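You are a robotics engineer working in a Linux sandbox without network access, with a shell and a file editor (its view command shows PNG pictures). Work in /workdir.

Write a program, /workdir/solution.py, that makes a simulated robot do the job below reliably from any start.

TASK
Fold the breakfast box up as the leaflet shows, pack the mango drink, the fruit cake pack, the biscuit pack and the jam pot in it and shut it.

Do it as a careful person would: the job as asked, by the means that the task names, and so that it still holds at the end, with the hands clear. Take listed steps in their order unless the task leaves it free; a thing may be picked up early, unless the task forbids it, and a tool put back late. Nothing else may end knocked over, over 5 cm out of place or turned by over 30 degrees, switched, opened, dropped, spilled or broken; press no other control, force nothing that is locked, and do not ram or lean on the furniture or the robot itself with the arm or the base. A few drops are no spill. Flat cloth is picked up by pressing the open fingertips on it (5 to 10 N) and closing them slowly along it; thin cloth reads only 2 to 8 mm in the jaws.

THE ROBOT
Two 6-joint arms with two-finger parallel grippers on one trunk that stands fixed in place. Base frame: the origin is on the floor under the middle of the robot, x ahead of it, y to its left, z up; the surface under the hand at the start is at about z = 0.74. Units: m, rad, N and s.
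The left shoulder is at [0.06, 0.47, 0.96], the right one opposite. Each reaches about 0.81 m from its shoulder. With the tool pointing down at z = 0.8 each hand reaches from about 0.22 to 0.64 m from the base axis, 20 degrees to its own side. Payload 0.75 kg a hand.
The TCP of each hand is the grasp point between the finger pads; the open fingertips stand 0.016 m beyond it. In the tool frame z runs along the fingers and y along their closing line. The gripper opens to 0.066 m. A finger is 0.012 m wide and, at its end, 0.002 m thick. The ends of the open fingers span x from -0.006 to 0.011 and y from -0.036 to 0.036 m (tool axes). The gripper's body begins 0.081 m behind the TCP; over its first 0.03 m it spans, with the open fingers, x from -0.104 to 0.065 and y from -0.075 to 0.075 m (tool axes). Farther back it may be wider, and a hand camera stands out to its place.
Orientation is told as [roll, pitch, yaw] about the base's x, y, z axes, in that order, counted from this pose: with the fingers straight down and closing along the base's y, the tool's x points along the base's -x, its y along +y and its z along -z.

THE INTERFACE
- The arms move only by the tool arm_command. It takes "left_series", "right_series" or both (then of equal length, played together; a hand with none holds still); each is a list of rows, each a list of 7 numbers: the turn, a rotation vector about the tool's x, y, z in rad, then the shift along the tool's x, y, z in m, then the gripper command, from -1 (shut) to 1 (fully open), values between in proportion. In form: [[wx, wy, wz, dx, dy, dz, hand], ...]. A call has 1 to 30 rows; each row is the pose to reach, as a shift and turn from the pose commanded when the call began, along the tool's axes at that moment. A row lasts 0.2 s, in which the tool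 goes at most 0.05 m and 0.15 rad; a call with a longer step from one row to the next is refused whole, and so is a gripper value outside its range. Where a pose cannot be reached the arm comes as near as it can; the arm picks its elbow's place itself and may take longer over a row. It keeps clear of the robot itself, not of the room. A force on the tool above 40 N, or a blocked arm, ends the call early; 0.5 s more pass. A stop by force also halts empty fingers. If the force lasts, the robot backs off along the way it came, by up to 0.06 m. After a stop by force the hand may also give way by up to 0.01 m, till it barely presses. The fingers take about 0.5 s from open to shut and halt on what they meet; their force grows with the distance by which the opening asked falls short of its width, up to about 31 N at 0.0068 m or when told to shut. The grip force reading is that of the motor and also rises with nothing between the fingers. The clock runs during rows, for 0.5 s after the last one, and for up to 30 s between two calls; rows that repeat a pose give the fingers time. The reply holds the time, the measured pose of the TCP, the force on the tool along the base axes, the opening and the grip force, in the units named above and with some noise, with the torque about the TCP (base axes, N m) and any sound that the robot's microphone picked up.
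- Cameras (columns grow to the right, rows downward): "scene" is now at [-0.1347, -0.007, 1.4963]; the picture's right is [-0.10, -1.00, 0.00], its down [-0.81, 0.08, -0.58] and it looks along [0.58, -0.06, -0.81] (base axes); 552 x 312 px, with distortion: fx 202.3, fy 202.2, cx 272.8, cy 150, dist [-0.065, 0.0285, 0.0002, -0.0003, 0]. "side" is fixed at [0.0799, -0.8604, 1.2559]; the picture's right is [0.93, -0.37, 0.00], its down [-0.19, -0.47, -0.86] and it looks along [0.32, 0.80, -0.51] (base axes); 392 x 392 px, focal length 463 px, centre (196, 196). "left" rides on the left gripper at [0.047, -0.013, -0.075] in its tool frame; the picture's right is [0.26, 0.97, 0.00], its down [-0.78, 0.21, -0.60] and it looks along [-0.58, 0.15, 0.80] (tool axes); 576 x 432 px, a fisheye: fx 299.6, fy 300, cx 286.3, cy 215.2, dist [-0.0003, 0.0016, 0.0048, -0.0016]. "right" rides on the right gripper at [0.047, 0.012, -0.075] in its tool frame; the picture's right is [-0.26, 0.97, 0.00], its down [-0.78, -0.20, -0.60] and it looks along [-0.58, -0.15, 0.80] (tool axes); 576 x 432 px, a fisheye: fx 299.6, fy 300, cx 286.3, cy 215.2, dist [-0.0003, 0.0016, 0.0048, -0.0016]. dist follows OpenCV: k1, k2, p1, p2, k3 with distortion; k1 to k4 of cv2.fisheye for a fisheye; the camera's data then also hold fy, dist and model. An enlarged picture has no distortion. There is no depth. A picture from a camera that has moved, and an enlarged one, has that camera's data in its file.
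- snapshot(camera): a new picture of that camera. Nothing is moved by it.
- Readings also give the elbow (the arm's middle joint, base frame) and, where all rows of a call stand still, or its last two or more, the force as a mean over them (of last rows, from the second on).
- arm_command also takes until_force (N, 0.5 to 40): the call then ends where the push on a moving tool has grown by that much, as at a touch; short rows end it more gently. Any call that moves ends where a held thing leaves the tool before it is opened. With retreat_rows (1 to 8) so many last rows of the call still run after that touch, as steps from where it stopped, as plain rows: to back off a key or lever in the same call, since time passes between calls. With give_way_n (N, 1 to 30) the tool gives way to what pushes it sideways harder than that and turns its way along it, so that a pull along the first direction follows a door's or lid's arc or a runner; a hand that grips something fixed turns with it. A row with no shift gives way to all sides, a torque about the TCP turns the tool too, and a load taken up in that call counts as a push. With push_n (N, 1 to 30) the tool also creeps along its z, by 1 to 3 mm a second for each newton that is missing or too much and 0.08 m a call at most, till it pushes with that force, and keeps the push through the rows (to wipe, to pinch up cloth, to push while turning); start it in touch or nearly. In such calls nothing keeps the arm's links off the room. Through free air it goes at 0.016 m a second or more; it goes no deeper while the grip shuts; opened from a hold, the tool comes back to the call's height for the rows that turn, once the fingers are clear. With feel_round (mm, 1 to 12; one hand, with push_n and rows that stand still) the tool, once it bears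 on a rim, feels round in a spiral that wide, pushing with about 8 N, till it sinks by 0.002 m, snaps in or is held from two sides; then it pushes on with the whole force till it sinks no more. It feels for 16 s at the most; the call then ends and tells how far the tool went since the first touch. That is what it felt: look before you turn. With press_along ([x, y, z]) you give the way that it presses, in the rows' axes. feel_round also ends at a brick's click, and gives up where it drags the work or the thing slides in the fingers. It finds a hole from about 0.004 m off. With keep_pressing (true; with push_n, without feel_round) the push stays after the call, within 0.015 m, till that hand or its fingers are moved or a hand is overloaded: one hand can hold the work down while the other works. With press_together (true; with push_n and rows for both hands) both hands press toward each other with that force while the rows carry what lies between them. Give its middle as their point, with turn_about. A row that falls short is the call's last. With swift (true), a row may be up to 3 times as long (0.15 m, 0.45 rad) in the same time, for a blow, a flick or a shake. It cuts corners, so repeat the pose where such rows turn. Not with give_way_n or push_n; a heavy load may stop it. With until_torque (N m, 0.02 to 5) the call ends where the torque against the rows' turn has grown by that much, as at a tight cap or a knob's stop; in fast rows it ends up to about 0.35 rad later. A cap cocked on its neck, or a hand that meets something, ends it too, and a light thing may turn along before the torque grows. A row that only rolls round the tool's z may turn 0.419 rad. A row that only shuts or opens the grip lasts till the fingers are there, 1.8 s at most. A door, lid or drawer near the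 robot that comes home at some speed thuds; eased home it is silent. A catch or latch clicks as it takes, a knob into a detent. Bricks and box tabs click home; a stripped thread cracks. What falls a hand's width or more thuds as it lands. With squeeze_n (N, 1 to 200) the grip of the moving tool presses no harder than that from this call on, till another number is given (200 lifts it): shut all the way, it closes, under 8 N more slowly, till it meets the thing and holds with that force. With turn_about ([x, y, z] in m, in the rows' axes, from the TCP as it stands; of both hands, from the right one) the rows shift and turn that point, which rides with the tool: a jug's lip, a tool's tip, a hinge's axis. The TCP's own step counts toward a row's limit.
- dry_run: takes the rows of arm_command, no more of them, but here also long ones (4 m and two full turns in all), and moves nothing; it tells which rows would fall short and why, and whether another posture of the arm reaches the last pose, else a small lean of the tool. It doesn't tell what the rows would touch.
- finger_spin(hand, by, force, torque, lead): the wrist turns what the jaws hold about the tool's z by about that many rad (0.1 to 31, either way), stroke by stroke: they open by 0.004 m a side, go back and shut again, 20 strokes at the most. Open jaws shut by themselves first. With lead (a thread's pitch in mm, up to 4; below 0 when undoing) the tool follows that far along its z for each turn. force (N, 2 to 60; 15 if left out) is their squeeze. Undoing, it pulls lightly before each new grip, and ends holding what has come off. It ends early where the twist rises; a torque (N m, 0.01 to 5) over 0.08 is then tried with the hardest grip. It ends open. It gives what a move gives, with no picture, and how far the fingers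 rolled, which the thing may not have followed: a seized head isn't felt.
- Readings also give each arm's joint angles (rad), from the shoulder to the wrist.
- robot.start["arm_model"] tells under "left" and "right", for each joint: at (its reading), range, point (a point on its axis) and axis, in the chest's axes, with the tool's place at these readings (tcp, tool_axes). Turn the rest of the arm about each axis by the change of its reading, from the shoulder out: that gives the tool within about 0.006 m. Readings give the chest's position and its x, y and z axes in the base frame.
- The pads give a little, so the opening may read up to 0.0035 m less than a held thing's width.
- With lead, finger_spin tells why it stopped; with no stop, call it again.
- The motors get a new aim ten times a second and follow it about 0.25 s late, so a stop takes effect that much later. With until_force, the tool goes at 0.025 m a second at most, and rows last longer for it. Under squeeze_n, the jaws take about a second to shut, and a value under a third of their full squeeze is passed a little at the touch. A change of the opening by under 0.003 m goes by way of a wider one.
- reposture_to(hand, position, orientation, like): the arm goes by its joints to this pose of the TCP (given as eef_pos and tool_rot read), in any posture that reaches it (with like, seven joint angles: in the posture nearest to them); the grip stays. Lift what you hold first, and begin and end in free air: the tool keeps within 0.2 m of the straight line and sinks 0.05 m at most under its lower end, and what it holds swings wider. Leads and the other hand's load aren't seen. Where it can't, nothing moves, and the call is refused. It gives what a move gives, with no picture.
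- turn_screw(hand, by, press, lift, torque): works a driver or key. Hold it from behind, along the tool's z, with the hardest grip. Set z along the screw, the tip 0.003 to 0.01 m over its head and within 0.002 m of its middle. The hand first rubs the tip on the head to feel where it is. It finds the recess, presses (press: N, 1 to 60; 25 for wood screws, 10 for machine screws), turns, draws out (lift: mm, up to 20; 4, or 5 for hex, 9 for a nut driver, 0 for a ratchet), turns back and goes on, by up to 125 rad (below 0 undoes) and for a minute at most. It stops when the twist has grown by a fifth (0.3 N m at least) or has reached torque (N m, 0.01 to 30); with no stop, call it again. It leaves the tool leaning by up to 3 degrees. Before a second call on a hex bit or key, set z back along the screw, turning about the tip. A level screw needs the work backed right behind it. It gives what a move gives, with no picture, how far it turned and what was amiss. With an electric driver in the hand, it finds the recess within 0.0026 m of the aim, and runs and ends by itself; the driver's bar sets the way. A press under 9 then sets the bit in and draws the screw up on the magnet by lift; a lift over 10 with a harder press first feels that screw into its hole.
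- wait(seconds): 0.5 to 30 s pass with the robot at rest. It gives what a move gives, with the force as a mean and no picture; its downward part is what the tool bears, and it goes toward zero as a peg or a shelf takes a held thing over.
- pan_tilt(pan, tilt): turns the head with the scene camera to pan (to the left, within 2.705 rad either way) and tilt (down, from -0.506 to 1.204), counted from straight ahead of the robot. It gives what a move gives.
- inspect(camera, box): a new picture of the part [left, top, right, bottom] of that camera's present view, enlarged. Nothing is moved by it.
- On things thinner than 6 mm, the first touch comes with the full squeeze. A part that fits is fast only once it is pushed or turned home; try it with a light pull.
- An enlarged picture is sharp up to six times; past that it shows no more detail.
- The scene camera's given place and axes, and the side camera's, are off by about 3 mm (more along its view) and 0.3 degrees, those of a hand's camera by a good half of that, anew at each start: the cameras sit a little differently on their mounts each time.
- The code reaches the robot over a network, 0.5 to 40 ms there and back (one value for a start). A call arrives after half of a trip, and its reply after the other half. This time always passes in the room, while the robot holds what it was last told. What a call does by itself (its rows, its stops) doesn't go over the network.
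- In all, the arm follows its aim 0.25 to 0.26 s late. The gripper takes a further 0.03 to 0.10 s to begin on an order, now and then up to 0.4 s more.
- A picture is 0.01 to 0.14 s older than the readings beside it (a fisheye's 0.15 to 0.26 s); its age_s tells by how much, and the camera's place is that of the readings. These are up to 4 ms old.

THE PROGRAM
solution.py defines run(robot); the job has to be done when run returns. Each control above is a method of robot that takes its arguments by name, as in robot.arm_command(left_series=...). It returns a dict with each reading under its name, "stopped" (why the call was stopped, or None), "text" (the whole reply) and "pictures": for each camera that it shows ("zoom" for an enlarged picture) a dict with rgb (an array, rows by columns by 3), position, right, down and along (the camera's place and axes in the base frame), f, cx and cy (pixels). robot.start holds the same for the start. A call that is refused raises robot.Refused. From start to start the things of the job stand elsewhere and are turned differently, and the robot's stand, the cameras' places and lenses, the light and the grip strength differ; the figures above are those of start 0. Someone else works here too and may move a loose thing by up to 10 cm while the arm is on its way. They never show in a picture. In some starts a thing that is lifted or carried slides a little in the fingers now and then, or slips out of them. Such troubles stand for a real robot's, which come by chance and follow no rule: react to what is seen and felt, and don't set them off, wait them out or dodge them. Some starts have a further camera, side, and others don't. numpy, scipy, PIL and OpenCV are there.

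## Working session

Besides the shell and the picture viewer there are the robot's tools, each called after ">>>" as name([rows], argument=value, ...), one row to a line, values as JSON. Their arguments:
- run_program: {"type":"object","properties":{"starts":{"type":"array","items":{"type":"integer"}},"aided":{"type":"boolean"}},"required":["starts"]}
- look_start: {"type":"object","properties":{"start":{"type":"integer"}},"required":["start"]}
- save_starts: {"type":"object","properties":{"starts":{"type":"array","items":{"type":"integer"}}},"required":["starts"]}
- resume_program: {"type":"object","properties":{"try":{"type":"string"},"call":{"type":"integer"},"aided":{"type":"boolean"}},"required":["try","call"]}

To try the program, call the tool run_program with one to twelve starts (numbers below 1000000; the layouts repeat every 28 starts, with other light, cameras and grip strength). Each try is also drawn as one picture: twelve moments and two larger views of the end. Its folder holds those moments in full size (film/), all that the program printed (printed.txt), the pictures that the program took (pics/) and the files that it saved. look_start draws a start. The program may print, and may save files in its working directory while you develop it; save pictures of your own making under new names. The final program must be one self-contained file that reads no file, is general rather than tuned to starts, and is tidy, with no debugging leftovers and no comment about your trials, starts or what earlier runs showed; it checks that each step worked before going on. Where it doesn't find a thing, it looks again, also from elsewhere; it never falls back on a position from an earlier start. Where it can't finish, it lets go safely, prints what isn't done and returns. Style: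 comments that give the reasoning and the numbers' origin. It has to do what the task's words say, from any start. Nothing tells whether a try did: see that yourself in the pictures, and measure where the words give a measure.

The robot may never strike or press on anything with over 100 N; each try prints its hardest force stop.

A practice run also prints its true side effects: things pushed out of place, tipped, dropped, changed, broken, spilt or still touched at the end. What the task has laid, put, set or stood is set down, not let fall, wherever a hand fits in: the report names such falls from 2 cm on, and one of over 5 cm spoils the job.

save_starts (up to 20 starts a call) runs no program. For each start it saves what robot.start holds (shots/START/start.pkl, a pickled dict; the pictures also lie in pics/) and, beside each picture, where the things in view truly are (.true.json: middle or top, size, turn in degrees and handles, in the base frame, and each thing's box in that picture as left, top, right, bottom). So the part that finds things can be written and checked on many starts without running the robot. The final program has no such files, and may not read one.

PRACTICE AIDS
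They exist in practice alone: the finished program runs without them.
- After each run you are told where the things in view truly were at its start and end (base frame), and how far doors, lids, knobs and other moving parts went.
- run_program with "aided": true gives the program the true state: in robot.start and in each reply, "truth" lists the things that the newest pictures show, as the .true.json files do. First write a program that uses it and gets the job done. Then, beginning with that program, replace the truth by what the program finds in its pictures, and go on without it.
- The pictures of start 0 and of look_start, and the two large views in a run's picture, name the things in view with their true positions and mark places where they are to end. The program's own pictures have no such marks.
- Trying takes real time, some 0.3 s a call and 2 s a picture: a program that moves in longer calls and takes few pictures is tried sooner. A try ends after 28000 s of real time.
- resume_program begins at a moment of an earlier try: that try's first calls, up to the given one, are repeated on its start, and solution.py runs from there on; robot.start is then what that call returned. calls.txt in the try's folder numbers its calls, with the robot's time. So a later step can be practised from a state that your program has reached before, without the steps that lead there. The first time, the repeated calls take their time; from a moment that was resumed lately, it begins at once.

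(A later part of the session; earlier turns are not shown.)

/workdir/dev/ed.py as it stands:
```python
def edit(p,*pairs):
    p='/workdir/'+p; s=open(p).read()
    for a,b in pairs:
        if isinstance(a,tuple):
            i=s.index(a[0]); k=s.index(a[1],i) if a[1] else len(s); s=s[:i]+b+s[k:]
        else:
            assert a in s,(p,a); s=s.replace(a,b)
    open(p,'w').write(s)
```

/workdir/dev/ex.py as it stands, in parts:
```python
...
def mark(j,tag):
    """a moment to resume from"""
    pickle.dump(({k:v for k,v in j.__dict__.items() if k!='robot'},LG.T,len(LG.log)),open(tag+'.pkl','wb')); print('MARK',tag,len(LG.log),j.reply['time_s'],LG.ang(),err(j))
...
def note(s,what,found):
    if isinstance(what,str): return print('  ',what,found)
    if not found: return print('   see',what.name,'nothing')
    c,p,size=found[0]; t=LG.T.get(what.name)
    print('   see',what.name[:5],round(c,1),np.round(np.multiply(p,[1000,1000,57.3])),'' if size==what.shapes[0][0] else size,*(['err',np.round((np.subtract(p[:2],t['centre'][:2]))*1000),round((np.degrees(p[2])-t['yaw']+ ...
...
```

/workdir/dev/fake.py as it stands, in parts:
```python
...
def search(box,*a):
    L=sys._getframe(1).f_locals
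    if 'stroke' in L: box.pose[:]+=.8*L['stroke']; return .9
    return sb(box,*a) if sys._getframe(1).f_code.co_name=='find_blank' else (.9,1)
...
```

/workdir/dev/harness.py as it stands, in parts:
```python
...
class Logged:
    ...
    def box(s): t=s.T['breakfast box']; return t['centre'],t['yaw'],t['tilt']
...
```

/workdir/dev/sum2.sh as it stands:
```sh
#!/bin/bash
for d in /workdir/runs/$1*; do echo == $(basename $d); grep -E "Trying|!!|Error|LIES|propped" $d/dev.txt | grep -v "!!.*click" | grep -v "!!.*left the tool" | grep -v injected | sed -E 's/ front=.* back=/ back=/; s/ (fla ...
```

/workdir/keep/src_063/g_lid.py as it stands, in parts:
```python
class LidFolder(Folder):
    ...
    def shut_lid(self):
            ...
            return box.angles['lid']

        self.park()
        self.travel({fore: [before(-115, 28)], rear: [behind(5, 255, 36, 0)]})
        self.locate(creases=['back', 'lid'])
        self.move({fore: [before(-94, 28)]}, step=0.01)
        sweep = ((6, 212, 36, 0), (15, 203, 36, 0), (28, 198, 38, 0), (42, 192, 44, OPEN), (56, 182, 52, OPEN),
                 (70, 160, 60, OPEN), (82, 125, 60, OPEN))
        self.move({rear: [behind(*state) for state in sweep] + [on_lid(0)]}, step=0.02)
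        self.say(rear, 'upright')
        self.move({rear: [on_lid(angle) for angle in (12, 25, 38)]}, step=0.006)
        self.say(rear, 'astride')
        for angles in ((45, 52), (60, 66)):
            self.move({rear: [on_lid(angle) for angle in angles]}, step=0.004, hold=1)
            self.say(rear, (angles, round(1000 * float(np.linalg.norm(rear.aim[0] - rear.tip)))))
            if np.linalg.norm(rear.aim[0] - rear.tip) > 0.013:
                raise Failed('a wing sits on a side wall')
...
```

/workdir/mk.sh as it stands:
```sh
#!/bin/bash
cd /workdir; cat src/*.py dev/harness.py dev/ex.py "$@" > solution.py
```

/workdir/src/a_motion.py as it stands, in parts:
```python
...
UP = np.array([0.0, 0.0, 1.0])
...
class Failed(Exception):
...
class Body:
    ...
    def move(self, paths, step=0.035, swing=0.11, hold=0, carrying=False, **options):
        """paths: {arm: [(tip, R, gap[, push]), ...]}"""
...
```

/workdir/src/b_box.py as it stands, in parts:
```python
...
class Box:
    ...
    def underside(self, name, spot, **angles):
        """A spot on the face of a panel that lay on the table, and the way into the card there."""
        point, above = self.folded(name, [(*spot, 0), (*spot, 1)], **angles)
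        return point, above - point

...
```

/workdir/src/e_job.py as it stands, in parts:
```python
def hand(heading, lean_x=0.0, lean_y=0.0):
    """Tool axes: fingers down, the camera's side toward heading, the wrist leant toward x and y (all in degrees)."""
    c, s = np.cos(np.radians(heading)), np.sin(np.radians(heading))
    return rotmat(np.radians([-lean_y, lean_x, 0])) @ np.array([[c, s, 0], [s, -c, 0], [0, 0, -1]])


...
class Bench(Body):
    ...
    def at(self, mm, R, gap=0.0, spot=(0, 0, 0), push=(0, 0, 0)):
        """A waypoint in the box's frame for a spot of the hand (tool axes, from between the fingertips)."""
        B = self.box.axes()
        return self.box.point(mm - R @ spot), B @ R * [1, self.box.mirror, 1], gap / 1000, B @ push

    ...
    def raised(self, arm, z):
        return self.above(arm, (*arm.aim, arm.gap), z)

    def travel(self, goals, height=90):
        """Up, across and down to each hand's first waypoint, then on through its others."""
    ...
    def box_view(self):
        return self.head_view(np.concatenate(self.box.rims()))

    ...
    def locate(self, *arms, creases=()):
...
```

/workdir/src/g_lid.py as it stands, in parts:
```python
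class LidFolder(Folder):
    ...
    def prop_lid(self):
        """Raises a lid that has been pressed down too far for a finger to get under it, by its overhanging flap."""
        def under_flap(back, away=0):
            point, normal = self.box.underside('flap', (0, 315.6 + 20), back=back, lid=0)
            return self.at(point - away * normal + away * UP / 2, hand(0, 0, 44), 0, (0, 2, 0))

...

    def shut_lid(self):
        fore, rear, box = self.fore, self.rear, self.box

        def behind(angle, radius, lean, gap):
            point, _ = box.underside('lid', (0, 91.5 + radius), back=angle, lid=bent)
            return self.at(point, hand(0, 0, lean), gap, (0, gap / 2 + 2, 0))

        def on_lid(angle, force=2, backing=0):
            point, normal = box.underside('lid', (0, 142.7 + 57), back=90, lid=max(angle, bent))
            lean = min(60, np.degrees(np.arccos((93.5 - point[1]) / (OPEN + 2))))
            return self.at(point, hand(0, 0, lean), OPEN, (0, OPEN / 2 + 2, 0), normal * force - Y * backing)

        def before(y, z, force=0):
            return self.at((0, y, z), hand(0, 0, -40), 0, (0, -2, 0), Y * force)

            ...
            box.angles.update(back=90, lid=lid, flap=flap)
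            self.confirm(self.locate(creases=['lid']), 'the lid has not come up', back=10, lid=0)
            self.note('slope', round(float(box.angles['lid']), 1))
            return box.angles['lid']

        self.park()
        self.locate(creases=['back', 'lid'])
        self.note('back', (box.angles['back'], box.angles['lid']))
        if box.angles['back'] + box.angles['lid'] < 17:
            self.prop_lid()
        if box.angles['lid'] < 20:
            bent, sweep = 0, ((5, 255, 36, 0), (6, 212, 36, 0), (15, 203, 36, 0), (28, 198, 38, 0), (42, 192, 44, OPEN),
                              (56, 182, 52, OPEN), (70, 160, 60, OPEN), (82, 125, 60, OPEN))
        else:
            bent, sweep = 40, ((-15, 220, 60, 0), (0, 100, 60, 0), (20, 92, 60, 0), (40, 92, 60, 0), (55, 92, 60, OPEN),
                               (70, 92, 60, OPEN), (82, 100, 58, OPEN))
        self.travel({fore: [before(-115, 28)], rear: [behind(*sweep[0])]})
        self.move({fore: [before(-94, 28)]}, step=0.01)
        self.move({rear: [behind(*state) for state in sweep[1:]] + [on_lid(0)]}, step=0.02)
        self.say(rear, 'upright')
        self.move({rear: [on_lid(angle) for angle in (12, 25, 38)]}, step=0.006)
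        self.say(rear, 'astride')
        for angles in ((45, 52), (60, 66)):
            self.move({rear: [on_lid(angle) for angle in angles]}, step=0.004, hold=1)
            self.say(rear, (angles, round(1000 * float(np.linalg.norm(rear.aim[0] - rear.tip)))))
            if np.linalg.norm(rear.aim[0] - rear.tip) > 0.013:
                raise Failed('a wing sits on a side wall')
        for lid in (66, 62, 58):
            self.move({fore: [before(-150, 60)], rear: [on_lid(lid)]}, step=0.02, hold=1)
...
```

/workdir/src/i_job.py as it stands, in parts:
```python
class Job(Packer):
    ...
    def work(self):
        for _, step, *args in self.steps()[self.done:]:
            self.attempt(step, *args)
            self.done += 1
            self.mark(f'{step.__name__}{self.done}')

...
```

```bash
cd /workdir && python3 - <<'E'
import sys; sys.path.insert(0,'dev')
from ed import edit
edit('src/g_lid.py',
(("""        def under_flap(back, away=0):""","""    def shut_lid(self):"""),
"""        def under_flap(back, away=0, force=0):
            point, normal = self.box.underside('flap', (0, 315.6 + 9), back=back, lid=0)
            return self.at(point - away * normal + away * UP / 2, hand(0, 0, 44), 0, (0, 2, 0), force * normal)

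        self.move({self.rear: [under_flap(0, 30), under_flap(0)] + [under_flap(back, 0, 2) for back in range(5, 76, 10)]},
                  step=0.015, hold=10)
        self.say(self.rear, 'propped')
        self.move({self.rear: [under_flap(back) for back in (60, 45, 30)] + [under_flap(20, 50)]})
        self.box.angles['back'] = 20
        self.locate(creases=['back', 'lid'])
        self.note('back', (self.box.angles['back'], self.box.angles['lid']))
        if self.box.angles['back'] + self.box.angles['lid'] < 12:
            raise Failed('the lid does not stay up')

"""),
("""        if box.angles['back'] + box.angles['lid'] < 17:
            self.prop_lid()
""",""),
("""        self.move({fore: [before(-94, 28)]}, step=0.01)
""","""        self.move({fore: [before(-94, 28)]}, step=0.01)
        if box.angles['back'] + box.angles['lid'] < 16:
            self.prop_lid()
"""),
("for state in sweep[1:]] + [on_lid(0)]","for state in sweep] + [on_lid(0)]"),
("((5, 255, 36, 0), (6, 212","((5, 265, 36, 0), (6, 212"))
E
cat > dev/e19.py <<'E'
PLAN=[(['up'],'flat'),(['over','has near wing'],'astride'),(['bent'],'flat'),(['rolled','upright'],'flap in'),(['has front'],'flat'),(['backed','has flap'],'astride'),(['straight','pinched'],'flat'),(['far back ear','has lid'],'flap in')]
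class T(Job):
    def say(s,arm=None,tag='',spot=(0,0,0)):
        say(s,arm,tag,spot)
        if tag in s.aborts: s.aborts.remove(tag); raise Failed(f'ABORT {tag}')
    def shut_lid(s):
        if 'flat' in s.aborts:
            s.aborts.remove('flat'); s.travel({s.rear:[s.at((0,260,z),hand(0)) for z in (120,5)]+[s.at((0,260,5),hand(0))]*15},height=170)
            s.move({s.rear:[s.raised(s.rear,150)]}); raise Failed('ABORT flat')
        Job.shut_lid(s)
def experiment(robot):
    j=T(robot); a,b=PLAN[int(re.search(r'start(\d+)',os.getcwd()).group(1))%8]; j.aborts=a+[b]; j.work(); j.box_view(); mark(j,'shut')
E
./mk.sh dev/e19.py; for s in 0 2; do CL=6 python3 dev/fake.py $s 2>&1 | grep -v roll_front | tail -8 | cut -c1-260; done
```

```text
0 | sim time | 629.6 | lines | 447
    send:224<lift_edge:831<fold_side:860 plate 3 rrail
    send:224<lift_edge:833<fold_side:860 plate 5 rrail
2 | sim time | 638.6 | lines | 458
    send:224<bring:1411<convey:1423 leaflet -1 rbracket
```

>>> run_program(starts=[64,73,66,67,60,69,70,63], aided=true)

```text
start 64: the program ran to its end; ended at 749 s after 421 calls; force stops 0; side effects: none; picture: runs/066_start64/film.png
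truly, at the start (base frame, m): breakfast box middle [0.403, 0.111, 0.741], turned 169.0 degrees; mango drink middle [0.311, 0.506, 0.756], turned 35.0 degrees; breakfast box inside top [0.403, 0.109, 0.743], turned 169.0 degrees; fruit cake pack middle [0.515, 0.508, 0.756], turned 132.0 degrees; biscuit pack middle [0.317, -0.327, 0.753], turned 112.0 degrees; jam pot middle [0.508, -0.282, 0.757], turned -107.0 degrees; breakfast box back wall middle [0.382, -0.004, 0.741], turned to -0.0 degrees (shut 90.0, open 0.0); breakfast box right back ear middle [0.262, 0.019, 0.741], turned to 0.0 degrees (shut 90.0, open 0.0); breakfast box lid middle [0.361, -0.114, 0.741], turned to 0.0 degrees (shut 90.0, open 0.0); breakfast box right lid wing middle [0.25, -0.097, 0.741], turned to 0.0 degrees (shut 90.0, open 0.0); breakfast box left back ear middle [0.502, -0.026, 0.741], turned to 0.0 degrees (shut 90.0, open 0.0); breakfast box right side middle [0.283, 0.134, 0.741], turned to 0.0 degrees (shut 90.0, open 0.0); breakfast box left lid wing middle [0.47, -0.138, 0.741], turned to 0.0 degrees (shut 90.0, open 0.0); breakfast box lid flap middle [0.341, -0.22, 0.741], turned to 0.0 degrees (shut 90.0, open 0.0); breakfast box left side middle [0.524, 0.088, 0.741], turned to 0.0 degrees (shut 90.0, open 0.0); breakfast box right front ear middle [0.305, 0.249, 0.741], turned to -0.0 degrees (shut 90.0, open 0.0)
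truly, at the end (base frame, m): breakfast box middle [0.391, 0.017, 0.741], turned 180.0 degrees; mango drink middle [0.431, 0.036, 0.759], turned 89.0 degrees; breakfast box inside top [0.391, 0.015, 0.743], turned 180.0 degrees; fruit cake pack middle [0.352, 0.04, 0.759], turned 90.0 degrees; biscuit pack middle [0.355, -0.034, 0.756], turned 179.0 degrees; jam pot middle [0.43, -0.038, 0.76], turned 163.0 degrees; breakfast box wall top middle [0.392, 0.106, 0.792], turned to 92.0 degrees (shut 90.0, open 0.0); breakfast box back wall middle [0.391, -0.075, 0.767], turned to 87.9 degrees (shut 90.0, open 0.0); breakfast box front wall middle [0.392, 0.109, 0.767], turned to 89.4 degrees (shut 90.0, open 0.0); breakfast box inner wall middle [0.392, 0.102, 0.767], turned to 87.2 degrees (shut 90.0, open 0.0); breakfast box lid flap middle [0.392, 0.097, 0.765], turned to 85.6 degrees (shut 90.0, open 0.0); breakfast box right back ear middle [0.323, -0.071, 0.767], turned to 89.6 degrees (shut 90.0, open 0.0); breakfast box left front ear middle [0.459, 0.105, 0.767], turned to 89.6 degrees (shut 90.0, open 0.0); breakfast box right front ear middle [0.325, 0.106, 0.767], turned to 89.6 degrees (shut 90.0, open 0.0); breakfast box left back ear middle [0.459, -0.072, 0.767], turned to 89.6 degrees (shut 90.0, open 0.0); breakfast box lid middle [0.391, 0.01, 0.789], turned to 94.1 degrees (shut 90.0, open 0.0)
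truly, parts that move: breakfast box back wall turns from 90 (shut) to 0 (open) degrees: -0 at the start, -2.2 to 90.5 on the way, 87.9 at the end; breakfast box right back ear turns from 90 (shut) to 0 (open) degrees: 0 at the start, -1.6 to 159.2 on the way, 89.6 at the end; breakfast box lid turns from 90 (shut) to 0 (open) degrees: 0 at the start, -2.9 to 94.1 on the way, 94.1 at the end; breakfast box right lid wing turns from 90 (shut) to 0 (open) degrees: 0 at the start, -0.3 to 152.4 on the way, 89 at the end; breakfast box left back ear turns from 90 (shut) to 0 (open) degrees: 0 at the start, -0.5 to 158.7 on the way, 89.6 at the end; breakfast box right side turns from 90 (shut) to 0 (open) degrees: 0 at the start, 0 to 135.2 on the way, 89.4 at the end; breakfast box left lid wing turns from 90 (shut) to 0 (open) degrees: 0 at the start, -0.2 to 149.7 on the way, 87.7 at the end; breakfast box lid flap turns from 90 (shut) to 0 (open) degrees: 0 at the start, -32.2 to 108.4 on the way, 85.6 at the end

start 73: the program ran to its end; ended at 167 s after 114 calls; force stops 0; side effects: none; picture: runs/066_start73/film.png
truly, at the start (base frame, m): breakfast box middle [0.455, 0.008, 0.741], turned -172.0 degrees; mango drink middle [0.4, 0.467, 0.756], turned 131.0 degrees; breakfast box inside top [0.455, 0.007, 0.743], turned -172.0 degrees; fruit cake pack middle [0.436, 0.339, 0.756], turned 52.0 degrees; biscuit pack middle [0.304, -0.38, 0.753], turned -111.0 degrees; jam pot middle [0.308, -0.238, 0.757], turned -98.0 degrees; breakfast box right back ear middle [0.351, -0.124, 0.741], turned to 0.0 degrees (shut 90.0, open 0.0); breakfast box right side middle [0.334, -0.009, 0.741], turned to 0.0 degrees (shut 90.0, open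 0.0); breakfast box back wall middle [0.472, -0.108, 0.741], turned to -0.0 degrees (shut 90.0, open 0.0); breakfast box right lid wing middle [0.377, -0.238, 0.741], turned to 0.0 degrees (shut 90.0, open 0.0); breakfast box inner wall middle [0.431, 0.181, 0.741], turned to -0.0 degrees (shut 90.0, open 0.0); breakfast box wall top middle [0.435, 0.153, 0.741], turned to -0.0 degrees (shut 90.0, open 0.0); breakfast box front wall middle [0.439, 0.124, 0.741], turned to -0.0 degrees (shut 90.0, open 0.0); breakfast box right front ear middle [0.318, 0.108, 0.741], turned to -0.0 degrees (shut 90.0, open 0.0); breakfast box lid middle [0.487, -0.219, 0.741], turned to 0.0 degrees (shut 90.0, open 0.0); breakfast box left front ear middle [0.56, 0.142, 0.741], turned to -0.0 degrees (shut 90.0, open 0.0)
truly, at the end (base frame, m): breakfast box middle [0.442, 0.043, 0.741], turned 180.0 degrees; mango drink middle [0.4, 0.467, 0.756], turned 131.0 degrees; breakfast box inside top [0.442, 0.041, 0.743], turned 180.0 degrees; fruit cake pack middle [0.51, 0.376, 0.756], turned 0.0 degrees; biscuit pack middle [0.517, -0.459, 0.753], turned 0.0 degrees; jam pot middle [0.391, -0.458, 0.757], turned -61.0 degrees; breakfast box lid flap middle [0.441, -0.294, 0.742], turned to 0.0 degrees (shut 90.0, open 0.0); breakfast box inner wall middle [0.442, 0.217, 0.742], turned to -0.0 degrees (shut 90.0, open 0.0); breakfast box right lid wing middle [0.33, -0.19, 0.742], turned to 0.0 degrees (shut 90.0, open 0.0); breakfast box lid middle [0.442, -0.186, 0.741], turned to -0.0 degrees (shut 90.0, open 0.0); breakfast box wall top middle [0.442, 0.189, 0.742], turned to 0.6 degrees (shut 90.0, open 0.0); breakfast box right front ear middle [0.32, 0.161, 0.744], turned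 to 0.0 degrees (shut 90.0, open 0.0); breakfast box front wall middle [0.442, 0.16, 0.742], turned to 0.2 degrees (shut 90.0, open 0.0); breakfast box left lid wing middle [0.553, -0.19, 0.742], turned to 0.0 degrees (shut 90.0, open 0.0); breakfast box left front ear middle [0.564, 0.16, 0.742], turned to 0.0 degrees (shut 90.0, open 0.0); breakfast box right back ear middle [0.32, -0.074, 0.744], turned to 0.1 degrees (shut 90.0, open 0.0)
truly, parts that move: breakfast box right back ear turns from 90 (shut) to 0 (open) degrees: 0 at the start, 0 to 0.1 on the way, 0.1 at the end; breakfast box right side turns from 90 (shut) to 0 (open) degrees: 0 at the start, 0 to 16.5 on the way, 4.6 at the end; breakfast box back wall turns from 90 (shut) to 0 (open) degrees: -0 at the start, -0 to 0.1 on the way, -0 at the end; breakfast box right lid wing turns from 90 (shut) to 0 (open) degrees: 0 at the start, 0 to 0 on the way, 0 at the end; breakfast box inner wall turns from 90 (shut) to 0 (open) degrees: -0 at the start, -0 to -0 on the way, -0 at the end; breakfast box wall top turns from 90 (shut) to 0 (open) degrees: -0 at the start, -0 to 0.6 on the way, 0.6 at the end; breakfast box front wall turns from 90 (shut) to 0 (open) degrees: -0 at the start, -0.1 to 0.2 on the way, 0.2 at the end; breakfast box right front ear turns from 90 (shut) to 0 (open) degrees: -0 at the start, -0 to -0 on the way, 0 at the end

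start 66: the program ran to its end; ended at 650 s after 378 calls; force stops 3, the hardest at 40 N; side effects: none; picture: runs/066_start66/film.png
truly, at the start (base frame, m): breakfast box middle [0.374, 0.068, 0.741], turned -155.0 degrees; mango drink middle [0.298, 0.478, 0.756], turned 60.0 degrees; breakfast box inside top [0.374, 0.066, 0.743], turned -155.0 degrees; fruit cake pack middle [0.512, 0.349, 0.756], turned 18.0 degrees; biscuit pack middle [0.372, -0.36, 0.753], turned 133.0 degrees; jam pot middle [0.364, -0.505, 0.757], turned -141.0 degrees; breakfast box front wall middle [0.325, 0.174, 0.741], turned to -0.0 degrees (shut 90.0, open 0.0); breakfast box left front ear middle [0.435, 0.225, 0.741], turned to -0.0 degrees (shut 90.0, open 0.0); breakfast box wall top middle [0.312, 0.2, 0.741], turned to -0.0 degrees (shut 90.0, open 0.0); breakfast box left side middle [0.485, 0.119, 0.741], turned to 0.0 degrees (shut 90.0, open 0.0); breakfast box inner wall middle [0.301, 0.226, 0.741], turned to -0.0 degrees (shut 90.0, open 0.0); breakfast box right front ear middle [0.214, 0.123, 0.741], turned to -0.0 degrees (shut 90.0, open 0.0); breakfast box right side middle [0.263, 0.016, 0.741], turned to 0.0 degrees (shut 90.0, open 0.0); breakfast box back wall middle [0.423, -0.039, 0.741], turned to -0.0 degrees (shut 90.0, open 0.0); breakfast box left back ear middle [0.534, 0.013, 0.741], turned to 0.0 degrees (shut 90.0, open 0.0); breakfast box right back ear middle [0.312, -0.09, 0.741], turned to 0.0 degrees (shut 90.0, open 0.0)
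truly, at the end (base frame, m): breakfast box middle [0.431, 0.035, 0.742], turned 180.0 degrees; mango drink middle [0.298, 0.478, 0.756], turned 60.0 degrees; breakfast box inside top [0.431, 0.033, 0.743], turned 180.0 degrees; fruit cake pack middle [0.512, 0.349, 0.756], turned 18.0 degrees; biscuit pack middle [0.436, -0.431, 0.753], turned -180.0 degrees; jam pot middle [0.364, -0.505, 0.757], turned -141.0 degrees; breakfast box front wall middle [0.431, 0.151, 0.747], turned to 13.2 degrees (shut 90.0, open 0.0); breakfast box inner wall middle [0.431, 0.172, 0.785], turned to 0.6 degrees (shut 90.0, open 0.0); breakfast box wall top middle [0.431, 0.175, 0.757], turned to 83.6 degrees (shut 90.0, open 0.0); breakfast box left front ear middle [0.504, 0.121, 0.773], turned to 93.0 degrees (shut 90.0, open 0.0); breakfast box right front ear middle [0.351, 0.125, 0.776], turned to 86.1 degrees (shut 90.0, open 0.0); breakfast box left side middle [0.533, 0.035, 0.767], turned to 77.0 degrees (shut 90.0, open 0.0); breakfast box right side middle [0.324, 0.035, 0.765], turned to 67.1 degrees (shut 90.0, open 0.0); breakfast box left back ear middle [0.505, -0.055, 0.773], turned to 87.6 degrees (shut 90.0, open 0.0); breakfast box right back ear middle [0.351, -0.054, 0.776], turned to 88.3 degrees (shut 90.0, open 0.0); breakfast box back wall middle [0.431, -0.083, 0.742], turned to -0.1 degrees (shut 90.0, open 0.0)
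truly, parts that move: breakfast box front wall turns from 90 (shut) to 0 (open) degrees: -0 at the start, -0.3 to 93.7 on the way, 13.2 at the end; breakfast box left front ear turns from 90 (shut) to 0 (open) degrees: -0 at the start, -1 to 166.7 on the way, 93 at the end; breakfast box wall top turns from 90 (shut) to 0 (open) degrees: -0 at the start, -0.1 to 157.3 on the way, 83.6 at the end; breakfast box left side turns from 90 (shut) to 0 (open) degrees: 0 at the start, 0 to 134.7 on the way, 77 at the end; breakfast box inner wall turns from 90 (shut) to 0 (open) degrees: -0 at the start, -5.4 to 12.4 on the way, 0.6 at the end; breakfast box right front ear turns from 90 (shut) to 0 (open) degrees: -0 at the start, -0.1 to 153.3 on the way, 86.1 at the end; breakfast box right side turns from 90 (shut) to 0 (open) degrees: 0 at the start, 0 to 133.2 on the way, 67.1 at the end; breakfast box back wall turns from 90 (shut) to 0 (open) degrees: -0 at the start, -0.2 to 0.3 on the way, -0.1 at the end

start 67: the program ran to its end; ended at 606 s after 341 calls; force stops 0; side effects: hk box front is still touched; hk box inner is still touched; picture: runs/066_start67/film.png
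truly, at the start (base frame, m): breakfast box middle [0.413, 0.111, 0.741], turned -173.0 degrees; mango drink middle [0.347, 0.474, 0.756], turned 40.0 degrees; breakfast box inside top [0.414, 0.11, 0.743], turned -173.0 degrees; fruit cake pack middle [0.345, 0.378, 0.756], turned -179.0 degrees; biscuit pack middle [0.513, -0.42, 0.753], turned -97.0 degrees; jam pot middle [0.405, -0.391, 0.757], turned -173.0 degrees; breakfast box inner wall middle [0.393, 0.285, 0.741], turned to -0.0 degrees (shut 90.0, open 0.0); breakfast box wall top middle [0.396, 0.257, 0.741], turned to -0.0 degrees (shut 90.0, open 0.0); breakfast box front wall middle [0.399, 0.228, 0.741], turned to -0.0 degrees (shut 90.0, open 0.0); breakfast box left front ear middle [0.521, 0.243, 0.741], turned to -0.0 degrees (shut 90.0, open 0.0); breakfast box right front ear middle [0.278, 0.214, 0.741], turned to -0.0 degrees (shut 90.0, open 0.0); breakfast box left side middle [0.535, 0.126, 0.741], turned to 0.0 degrees (shut 90.0, open 0.0); breakfast box right lid wing middle [0.33, -0.133, 0.741], turned to 0.0 degrees (shut 90.0, open 0.0); breakfast box right side middle [0.292, 0.097, 0.741], turned to 0.0 degrees (shut 90.0, open 0.0); breakfast box right back ear middle [0.306, -0.019, 0.741], turned to 0.0 degrees (shut 90.0, open 0.0); breakfast box lid middle [0.441, -0.116, 0.741], turned to 0.0 degrees (shut 90.0, open 0.0)
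truly, at the end (base frame, m): breakfast box middle [0.402, -0.007, 0.784], turned 168.0 degrees; mango drink middle [0.347, 0.474, 0.756], turned 40.0 degrees; breakfast box inside top [0.402, -0.008, 0.786], turned 168.0 degrees; fruit cake pack middle [0.345, 0.378, 0.756], turned -179.0 degrees; biscuit pack middle [0.514, -0.436, 0.753], turned 0.0 degrees; jam pot middle [0.395, -0.437, 0.757], turned 89.0 degrees; breakfast box inner wall middle [0.421, 0.079, 0.768], turned to 96.5 degrees (shut 90.0, open 0.0); breakfast box front wall middle [0.422, 0.084, 0.764], turned to 89.6 degrees (shut 90.0, open 0.0); breakfast box wall top middle [0.424, 0.093, 0.788], turned to 84.0 degrees (shut 90.0, open 0.0); breakfast box left front ear middle [0.488, 0.067, 0.766], turned to 89.6 degrees (shut 90.0, open 0.0); breakfast box right front ear middle [0.355, 0.096, 0.766], turned to 89.6 degrees (shut 90.0, open 0.0); breakfast box lid flap middle [0.354, -0.226, 1.025], turned to 1.4 degrees (shut 90.0, open 0.0); breakfast box lid middle [0.368, -0.165, 0.938], turned to -1.0 degrees (shut 90.0, open 0.0); breakfast box left side middle [0.5, -0.016, 0.806], turned to 89.0 degrees (shut 90.0, open 0.0); breakfast box right side middle [0.31, 0.025, 0.806], turned to 89.0 degrees (shut 90.0, open 0.0); breakfast box left lid wing middle [0.477, -0.191, 0.94], turned to 0.4 degrees (shut 90.0, open 0.0)
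truly, parts that move: breakfast box inner wall turns from 90 (shut) to 0 (open) degrees: -0 at the start, -0.1 to 113.4 on the way, 96.5 at the end; breakfast box wall top turns from 90 (shut) to 0 (open) degrees: -0 at the start, -0.2 to 95.6 on the way, 84 at the end; breakfast box front wall turns from 90 (shut) to 0 (open) degrees: -0 at the start, -0.1 to 92.3 on the way, 89.6 at the end; breakfast box left front ear turns from 90 (shut) to 0 (open) degrees: -0 at the start, -0.8 to 146 on the way, 89.6 at the end; breakfast box right front ear turns from 90 (shut) to 0 (open) degrees: -0 at the start, -0.1 to 152.8 on the way, 89.6 at the end; breakfast box left side turns from 90 (shut) to 0 (open) degrees: 0 at the start, 0 to 134.6 on the way, 89 at the end; breakfast box right lid wing turns from 90 (shut) to 0 (open) degrees: 0 at the start, 0 to 0.3 on the way, 0.2 at the end; breakfast box right side turns from 90 (shut) to 0 (open) degrees: 0 at the start, 0 to 132.5 on the way, 89 at the end

start 60: the program ran to its end; ended at 728 s after 416 calls; force stops 0; side effects: none; picture: runs/066_start60/film.png
truly, at the start (base frame, m): breakfast box middle [0.383, 0.002, 0.741], turned -178.0 degrees; mango drink middle [0.31, 0.485, 0.756], turned 27.0 degrees; breakfast box inside top [0.383, 0.0, 0.743], turned -178.0 degrees; fruit cake pack middle [0.453, 0.283, 0.756], turned 178.0 degrees; biscuit pack middle [0.321, -0.413, 0.753], turned 177.0 degrees; jam pot middle [0.415, -0.443, 0.757], turned 177.0 degrees; breakfast box wall top middle [0.378, 0.148, 0.741], turned to -0.0 degrees (shut 90.0, open 0.0); breakfast box front wall middle [0.379, 0.119, 0.741], turned to -0.0 degrees (shut 90.0, open 0.0); breakfast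 box inner wall middle [0.377, 0.176, 0.741], turned to -0.0 degrees (shut 90.0, open 0.0); breakfast box right front ear middle [0.257, 0.115, 0.741], turned to -0.0 degrees (shut 90.0, open 0.0); breakfast box right back ear middle [0.265, -0.119, 0.741], turned to 0.0 degrees (shut 90.0, open 0.0); breakfast box right lid wing middle [0.279, -0.234, 0.741], turned to 0.0 degrees (shut 90.0, open 0.0); breakfast box right side middle [0.261, -0.002, 0.741], turned to 0.0 degrees (shut 90.0, open 0.0); breakfast box back wall middle [0.387, -0.115, 0.741], turned to -0.0 degrees (shut 90.0, open 0.0); breakfast box left front ear middle [0.501, 0.123, 0.741], turned to -0.0 degrees (shut 90.0, open 0.0); breakfast box lid middle [0.391, -0.227, 0.741], turned to 0.0 degrees (shut 90.0, open 0.0)
truly, at the end (base frame, m): breakfast box middle [0.391, 0.023, 0.741], turned -179.0 degrees; mango drink middle [0.431, 0.043, 0.759], turned 91.0 degrees; breakfast box inside top [0.391, 0.021, 0.743], turned -179.0 degrees; fruit cake pack middle [0.35, 0.044, 0.759], turned 91.0 degrees; biscuit pack middle [0.355, -0.029, 0.756], turned -179.0 degrees; jam pot middle [0.431, -0.038, 0.76], turned -9.0 degrees; breakfast box wall top middle [0.39, 0.111, 0.792], turned to 93.3 degrees (shut 90.0, open 0.0); breakfast box back wall middle [0.393, -0.069, 0.767], turned to 88.3 degrees (shut 90.0, open 0.0); breakfast box front wall middle [0.39, 0.115, 0.767], turned to 89.5 degrees (shut 90.0, open 0.0); breakfast box inner wall middle [0.39, 0.108, 0.767], turned to 85.9 degrees (shut 90.0, open 0.0); breakfast box lid flap middle [0.39, 0.103, 0.765], turned to 86.1 degrees (shut 90.0, open 0.0); breakfast box right back ear middle [0.325, -0.067, 0.767], turned to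 89.9 degrees (shut 90.0, open 0.0); breakfast box right front ear middle [0.322, 0.11, 0.767], turned to 89.6 degrees (shut 90.0, open 0.0); breakfast box left back ear middle [0.461, -0.064, 0.767], turned to 89.5 degrees (shut 90.0, open 0.0); breakfast box left front ear middle [0.457, 0.113, 0.767], turned to 89.6 degrees (shut 90.0, open 0.0); breakfast box lid middle [0.392, 0.016, 0.789], turned to 93.8 degrees (shut 90.0, open 0.0)
truly, parts that move: breakfast box wall top turns from 90 (shut) to 0 (open) degrees: -0 at the start, -0.2 to 97.8 on the way, 93.3 at the end; breakfast box front wall turns from 90 (shut) to 0 (open) degrees: -0 at the start, -0.1 to 90.6 on the way, 89.5 at the end; breakfast box inner wall turns from 90 (shut) to 0 (open) degrees: -0 at the start, -0.1 to 100.6 on the way, 85.9 at the end; breakfast box right front ear turns from 90 (shut) to 0 (open) degrees: -0 at the start, -0.3 to 153.1 on the way, 89.6 at the end; breakfast box right back ear turns from 90 (shut) to 0 (open) degrees: 0 at the start, -0.4 to 160.9 on the way, 89.9 at the end; breakfast box right lid wing turns from 90 (shut) to 0 (open) degrees: 0 at the start, 0 to 153.8 on the way, 89.9 at the end; breakfast box right side turns from 90 (shut) to 0 (open) degrees: 0 at the start, 0 to 134.3 on the way, 89.5 at the end; breakfast box back wall turns from 90 (shut) to 0 (open) degrees: -0 at the start, -2.1 to 90.5 on the way, 88.3 at the end

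start 69: the program ran to its end; ended at 790 s after 444 calls; force stops 0; side effects: none; picture: runs/066_start69/film.png
truly, at the start (base frame, m): breakfast box middle [0.454, 0.052, 0.741], turned -169.0 degrees; mango drink middle [0.385, 0.368, 0.756], turned -100.0 degrees; breakfast box inside top [0.455, 0.05, 0.743], turned -169.0 degrees; fruit cake pack middle [0.558, 0.322, 0.756], turned -133.0 degrees; biscuit pack middle [0.292, -0.347, 0.753], turned -40.0 degrees; jam pot middle [0.395, -0.351, 0.757], turned -149.0 degrees; breakfast box inner wall middle [0.42, 0.223, 0.741], turned to -0.0 degrees (shut 90.0, open 0.0); breakfast box wall top middle [0.425, 0.195, 0.741], turned to -0.0 degrees (shut 90.0, open 0.0); breakfast box front wall middle [0.431, 0.167, 0.741], turned to -0.0 degrees (shut 90.0, open 0.0); breakfast box right front ear middle [0.311, 0.143, 0.741], turned to -0.0 degrees (shut 90.0, open 0.0); breakfast box left front ear middle [0.55, 0.191, 0.741], turned to -0.0 degrees (shut 90.0, open 0.0); breakfast box right side middle [0.335, 0.027, 0.741], turned to 0.0 degrees (shut 90.0, open 0.0); breakfast box right back ear middle [0.358, -0.087, 0.741], turned to 0.0 degrees (shut 90.0, open 0.0); breakfast box right lid wing middle [0.391, -0.199, 0.741], turned to 0.0 degrees (shut 90.0, open 0.0); breakfast box back wall middle [0.478, -0.063, 0.741], turned to -0.0 degrees (shut 90.0, open 0.0); breakfast box left side middle [0.574, 0.076, 0.741], turned to 0.0 degrees (shut 90.0, open 0.0)
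truly, at the end (base frame, m): breakfast box middle [0.398, 0.015, 0.741], turned 180.0 degrees; mango drink middle [0.437, 0.033, 0.759], turned 90.0 degrees; breakfast box inside top [0.398, 0.014, 0.743], turned 180.0 degrees; fruit cake pack middle [0.357, 0.037, 0.759], turned 90.0 degrees; biscuit pack middle [0.358, -0.037, 0.756], turned 0.0 degrees; jam pot middle [0.436, -0.047, 0.76], turned 45.0 degrees; breakfast box wall top middle [0.398, 0.104, 0.792], turned to 92.0 degrees (shut 90.0, open 0.0); breakfast box front wall middle [0.398, 0.107, 0.767], turned to 89.5 degrees (shut 90.0, open 0.0); breakfast box back wall middle [0.397, -0.077, 0.767], turned to 87.6 degrees (shut 90.0, open 0.0); breakfast box inner wall middle [0.398, 0.1, 0.767], turned to 87.2 degrees (shut 90.0, open 0.0); breakfast box lid flap middle [0.398, 0.096, 0.765], turned to 85.3 degrees (shut 90.0, open 0.0); breakfast box left front ear middle [0.465, 0.104, 0.767], turned to 89.6 degrees (shut 90.0, open 0.0); breakfast box right front ear middle [0.331, 0.104, 0.767], turned to 89.6 degrees (shut 90.0, open 0.0); breakfast box right back ear middle [0.329, -0.073, 0.767], turned to 89.5 degrees (shut 90.0, open 0.0); breakfast box left back ear middle [0.465, -0.073, 0.767], turned to 89.5 degrees (shut 90.0, open 0.0); breakfast box lid middle [0.398, 0.008, 0.789], turned to 94.4 degrees (shut 90.0, open 0.0)
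truly, parts that move: breakfast box inner wall turns from 90 (shut) to 0 (open) degrees: -0 at the start, -0 to 110.5 on the way, 87.2 at the end; breakfast box wall top turns from 90 (shut) to 0 (open) degrees: -0 at the start, -0.1 to 97.3 on the way, 92 at the end; breakfast box front wall turns from 90 (shut) to 0 (open) degrees: -0 at the start, -0.1 to 90.6 on the way, 89.5 at the end; breakfast box right front ear turns from 90 (shut) to 0 (open) degrees: -0 at the start, -3 to 151.5 on the way, 89.6 at the end; breakfast box left front ear turns from 90 (shut) to 0 (open) degrees: -0 at the start, -0.7 to 146.4 on the way, 89.6 at the end; breakfast box right side turns from 90 (shut) to 0 (open) degrees: 0 at the start, 0 to 136 on the way, 89.4 at the end; breakfast box right back ear turns from 90 (shut) to 0 (open) degrees: 0 at the start, -3 to 159.8 on the way, 89.5 at the end; breakfast box right lid wing turns from 90 (shut) to 0 (open) degrees: 0 at the start, 0 to 153.5 on the way, 89.7 at the end

start 70: the program ran to its end; ended at 798 s after 445 calls; force stops 0; side effects: none; picture: runs/066_start70/film.png
truly, at the start (base frame, m): breakfast box middle [0.47, 0.091, 0.742], turned -169.0 degrees; mango drink middle [0.443, 0.334, 0.756], turned -21.0 degrees; breakfast box inside top [0.47, 0.09, 0.743], turned -169.0 degrees; fruit cake pack middle [0.56, 0.41, 0.756], turned -123.0 degrees; biscuit pack middle [0.436, -0.335, 0.753], turned 14.0 degrees; jam pot middle [0.585, -0.381, 0.757], turned -67.0 degrees; breakfast box right lid wing middle [0.403, -0.158, 0.741], turned to 0.0 degrees (shut 90.0, open 0.0); breakfast box wall top middle [0.443, 0.235, 0.741], turned to 0.0 degrees (shut 90.0, open 0.0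); breakfast box front wall middle [0.448, 0.206, 0.741], turned to 0.0 degrees (shut 90.0, open 0.0); breakfast box inner wall middle [0.437, 0.263, 0.741], turned to 0.0 degrees (shut 90.0, open 0.0); breakfast box right front ear middle [0.328, 0.184, 0.741], turned to 0.0 degrees (shut 90.0, open 0.0); breakfast box right back ear middle [0.371, -0.046, 0.742], turned to 0.0 degrees (shut 90.0, open 0.0); breakfast box lid middle [0.512, -0.134, 0.741], turned to 0.0 degrees (shut 90.0, open 0.0); breakfast box lid flap middle [0.532, -0.24, 0.741], turned to 0.0 degrees (shut 90.0, open 0.0); breakfast box back wall middle [0.491, -0.024, 0.742], turned to -0.0 degrees (shut 90.0, open 0.0); breakfast box right side middle [0.35, 0.069, 0.742], turned to -0.0 degrees (shut 90.0, open 0.0)
truly, at the end (base frame, m): breakfast box middle [0.388, 0.021, 0.741], turned -178.0 degrees; mango drink middle [0.424, 0.046, 0.759], turned 92.0 degrees; breakfast box inside top [0.388, 0.019, 0.743], turned -178.0 degrees; fruit cake pack middle [0.343, 0.045, 0.759], turned 92.0 degrees; biscuit pack middle [0.352, -0.032, 0.756], turned 2.0 degrees; jam pot middle [0.428, -0.036, 0.76], turned -28.0 degrees; breakfast box wall top middle [0.384, 0.109, 0.792], turned to 93.5 degrees (shut 90.0, open 0.0); breakfast box back wall middle [0.391, -0.072, 0.767], turned to 87.6 degrees (shut 90.0, open 0.0); breakfast box front wall middle [0.384, 0.112, 0.767], turned to 89.5 degrees (shut 90.0, open 0.0); breakfast box inner wall middle [0.384, 0.105, 0.767], turned to 85.7 degrees (shut 90.0, open 0.0); breakfast box lid flap middle [0.385, 0.101, 0.765], turned to 85.4 degrees (shut 90.0, open 0.0); breakfast box right front ear middle [0.317, 0.106, 0.767], turned to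 89.6 degrees (shut 90.0, open 0.0); breakfast box right back ear middle [0.323, -0.071, 0.767], turned to 89.5 degrees (shut 90.0, open 0.0); breakfast box left front ear middle [0.452, 0.112, 0.767], turned to 89.6 degrees (shut 90.0, open 0.0); breakfast box left back ear middle [0.459, -0.065, 0.767], turned to 89.4 degrees (shut 90.0, open 0.0); breakfast box lid middle [0.388, 0.013, 0.789], turned to 94.3 degrees (shut 90.0, open 0.0)
truly, parts that move: breakfast box right lid wing turns from 90 (shut) to 0 (open) degrees: 0 at the start, 0 to 154.5 on the way, 90.1 at the end; breakfast box wall top turns from 90 (shut) to 0 (open) degrees: 0 at the start, -0.2 to 98.4 on the way, 93.5 at the end; breakfast box front wall turns from 90 (shut) to 0 (open) degrees: 0 at the start, -0.1 to 91.3 on the way, 89.5 at the end; breakfast box inner wall turns from 90 (shut) to 0 (open) degrees: 0 at the start, -0.1 to 112.4 on the way, 85.7 at the end; breakfast box right front ear turns from 90 (shut) to 0 (open) degrees: 0 at the start, -1 to 150.1 on the way, 89.6 at the end; breakfast box right back ear turns from 90 (shut) to 0 (open) degrees: 0 at the start, -1 to 158.6 on the way, 89.5 at the end; breakfast box lid turns from 90 (shut) to 0 (open) degrees: 0 at the start, -3 to 94.3 on the way, 94.3 at the end; breakfast box lid flap turns from 90 (shut) to 0 (open) degrees: 0 at the start, -25.1 to 108.3 on the way, 85.4 at the end

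start 63: the program ran to its end; ended at 769 s after 433 calls; force stops 0; side effects: none; picture: runs/066_start63/film.png
truly, at the start (base frame, m): breakfast box middle [0.462, 0.07, 0.741], turned -175.0 degrees; mango drink middle [0.319, 0.318, 0.756], turned 78.0 degrees; breakfast box inside top [0.462, 0.068, 0.743], turned -175.0 degrees; fruit cake pack middle [0.329, 0.442, 0.756], turned -48.0 degrees; biscuit pack middle [0.327, -0.371, 0.753], turned -134.0 degrees; jam pot middle [0.445, -0.479, 0.757], turned 174.0 degrees; breakfast box right lid wing middle [0.373, -0.172, 0.741], turned to 0.0 degrees (shut 90.0, open 0.0); breakfast box right back ear middle [0.352, -0.058, 0.741], turned to 0.0 degrees (shut 90.0, open 0.0); breakfast box right front ear middle [0.329, 0.175, 0.741], turned to -0.0 degrees (shut 90.0, open 0.0); breakfast box right side middle [0.341, 0.058, 0.741], turned to 0.0 degrees (shut 90.0, open 0.0); breakfast box lid middle [0.484, -0.158, 0.741], turned to 0.0 degrees (shut 90.0, open 0.0); breakfast box back wall middle [0.473, -0.047, 0.741], turned to -0.0 degrees (shut 90.0, open 0.0); breakfast box front wall middle [0.451, 0.187, 0.741], turned to -0.0 degrees (shut 90.0, open 0.0); breakfast box wall top middle [0.448, 0.215, 0.741], turned to -0.0 degrees (shut 90.0, open 0.0); breakfast box inner wall middle [0.446, 0.244, 0.741], turned to -0.0 degrees (shut 90.0, open 0.0); breakfast box lid flap middle [0.494, -0.265, 0.741], turned to 0.0 degrees (shut 90.0, open 0.0)
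truly, at the end (base frame, m): breakfast box middle [0.386, 0.021, 0.741], turned -180.0 degrees; mango drink middle [0.424, 0.046, 0.759], turned 90.0 degrees; breakfast box inside top [0.386, 0.019, 0.743], turned -180.0 degrees; fruit cake pack middle [0.345, 0.044, 0.759], turned -90.0 degrees; biscuit pack middle [0.346, -0.032, 0.756], turned 1.0 degrees; jam pot middle [0.426, -0.042, 0.76], turned 47.0 degrees; breakfast box wall top middle [0.385, 0.109, 0.792], turned to 93.1 degrees (shut 90.0, open 0.0); breakfast box front wall middle [0.385, 0.113, 0.767], turned to 89.5 degrees (shut 90.0, open 0.0); breakfast box back wall middle [0.387, -0.072, 0.767], turned to 87.6 degrees (shut 90.0, open 0.0); breakfast box inner wall middle [0.385, 0.105, 0.767], turned to 86.1 degrees (shut 90.0, open 0.0); breakfast box lid flap middle [0.385, 0.101, 0.765], turned to 85.2 degrees (shut 90.0, open 0.0); breakfast box right front ear middle [0.318, 0.109, 0.767], turned to 89.6 degrees (shut 90.0, open 0.0); breakfast box left front ear middle [0.453, 0.11, 0.767], turned to 89.6 degrees (shut 90.0, open 0.0); breakfast box right back ear middle [0.319, -0.068, 0.767], turned to 89.4 degrees (shut 90.0, open 0.0); breakfast box left back ear middle [0.455, -0.067, 0.767], turned to 89.5 degrees (shut 90.0, open 0.0); breakfast box lid middle [0.386, 0.014, 0.789], turned to 94.5 degrees (shut 90.0, open 0.0)
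truly, parts that move: breakfast box right lid wing turns from 90 (shut) to 0 (open) degrees: 0 at the start, 0 to 154.1 on the way, 90 at the end; breakfast box right back ear turns from 90 (shut) to 0 (open) degrees: 0 at the start, -0.4 to 157.6 on the way, 89.4 at the end; breakfast box right front ear turns from 90 (shut) to 0 (open) degrees: -0 at the start, -0.3 to 152.9 on the way, 89.6 at the end; breakfast box right side turns from 90 (shut) to 0 (open) degrees: 0 at the start, 0 to 134.3 on the way, 89.5 at the end; breakfast box lid turns from 90 (shut) to 0 (open) degrees: 0 at the start, -2.7 to 94.5 on the way, 94.5 at the end; breakfast box back wall turns from 90 (shut) to 0 (open) degrees: -0 at the start, -2.2 to 90.5 on the way, 87.6 at the end; breakfast box front wall turns from 90 (shut) to 0 (open) degrees: -0 at the start, -0.1 to 90.6 on the way, 89.5 at the end; breakfast box wall top turns from 90 (shut) to 0 (open) degrees: -0 at the start, -0.2 to 98.5 on the way, 93.1 at the end
```

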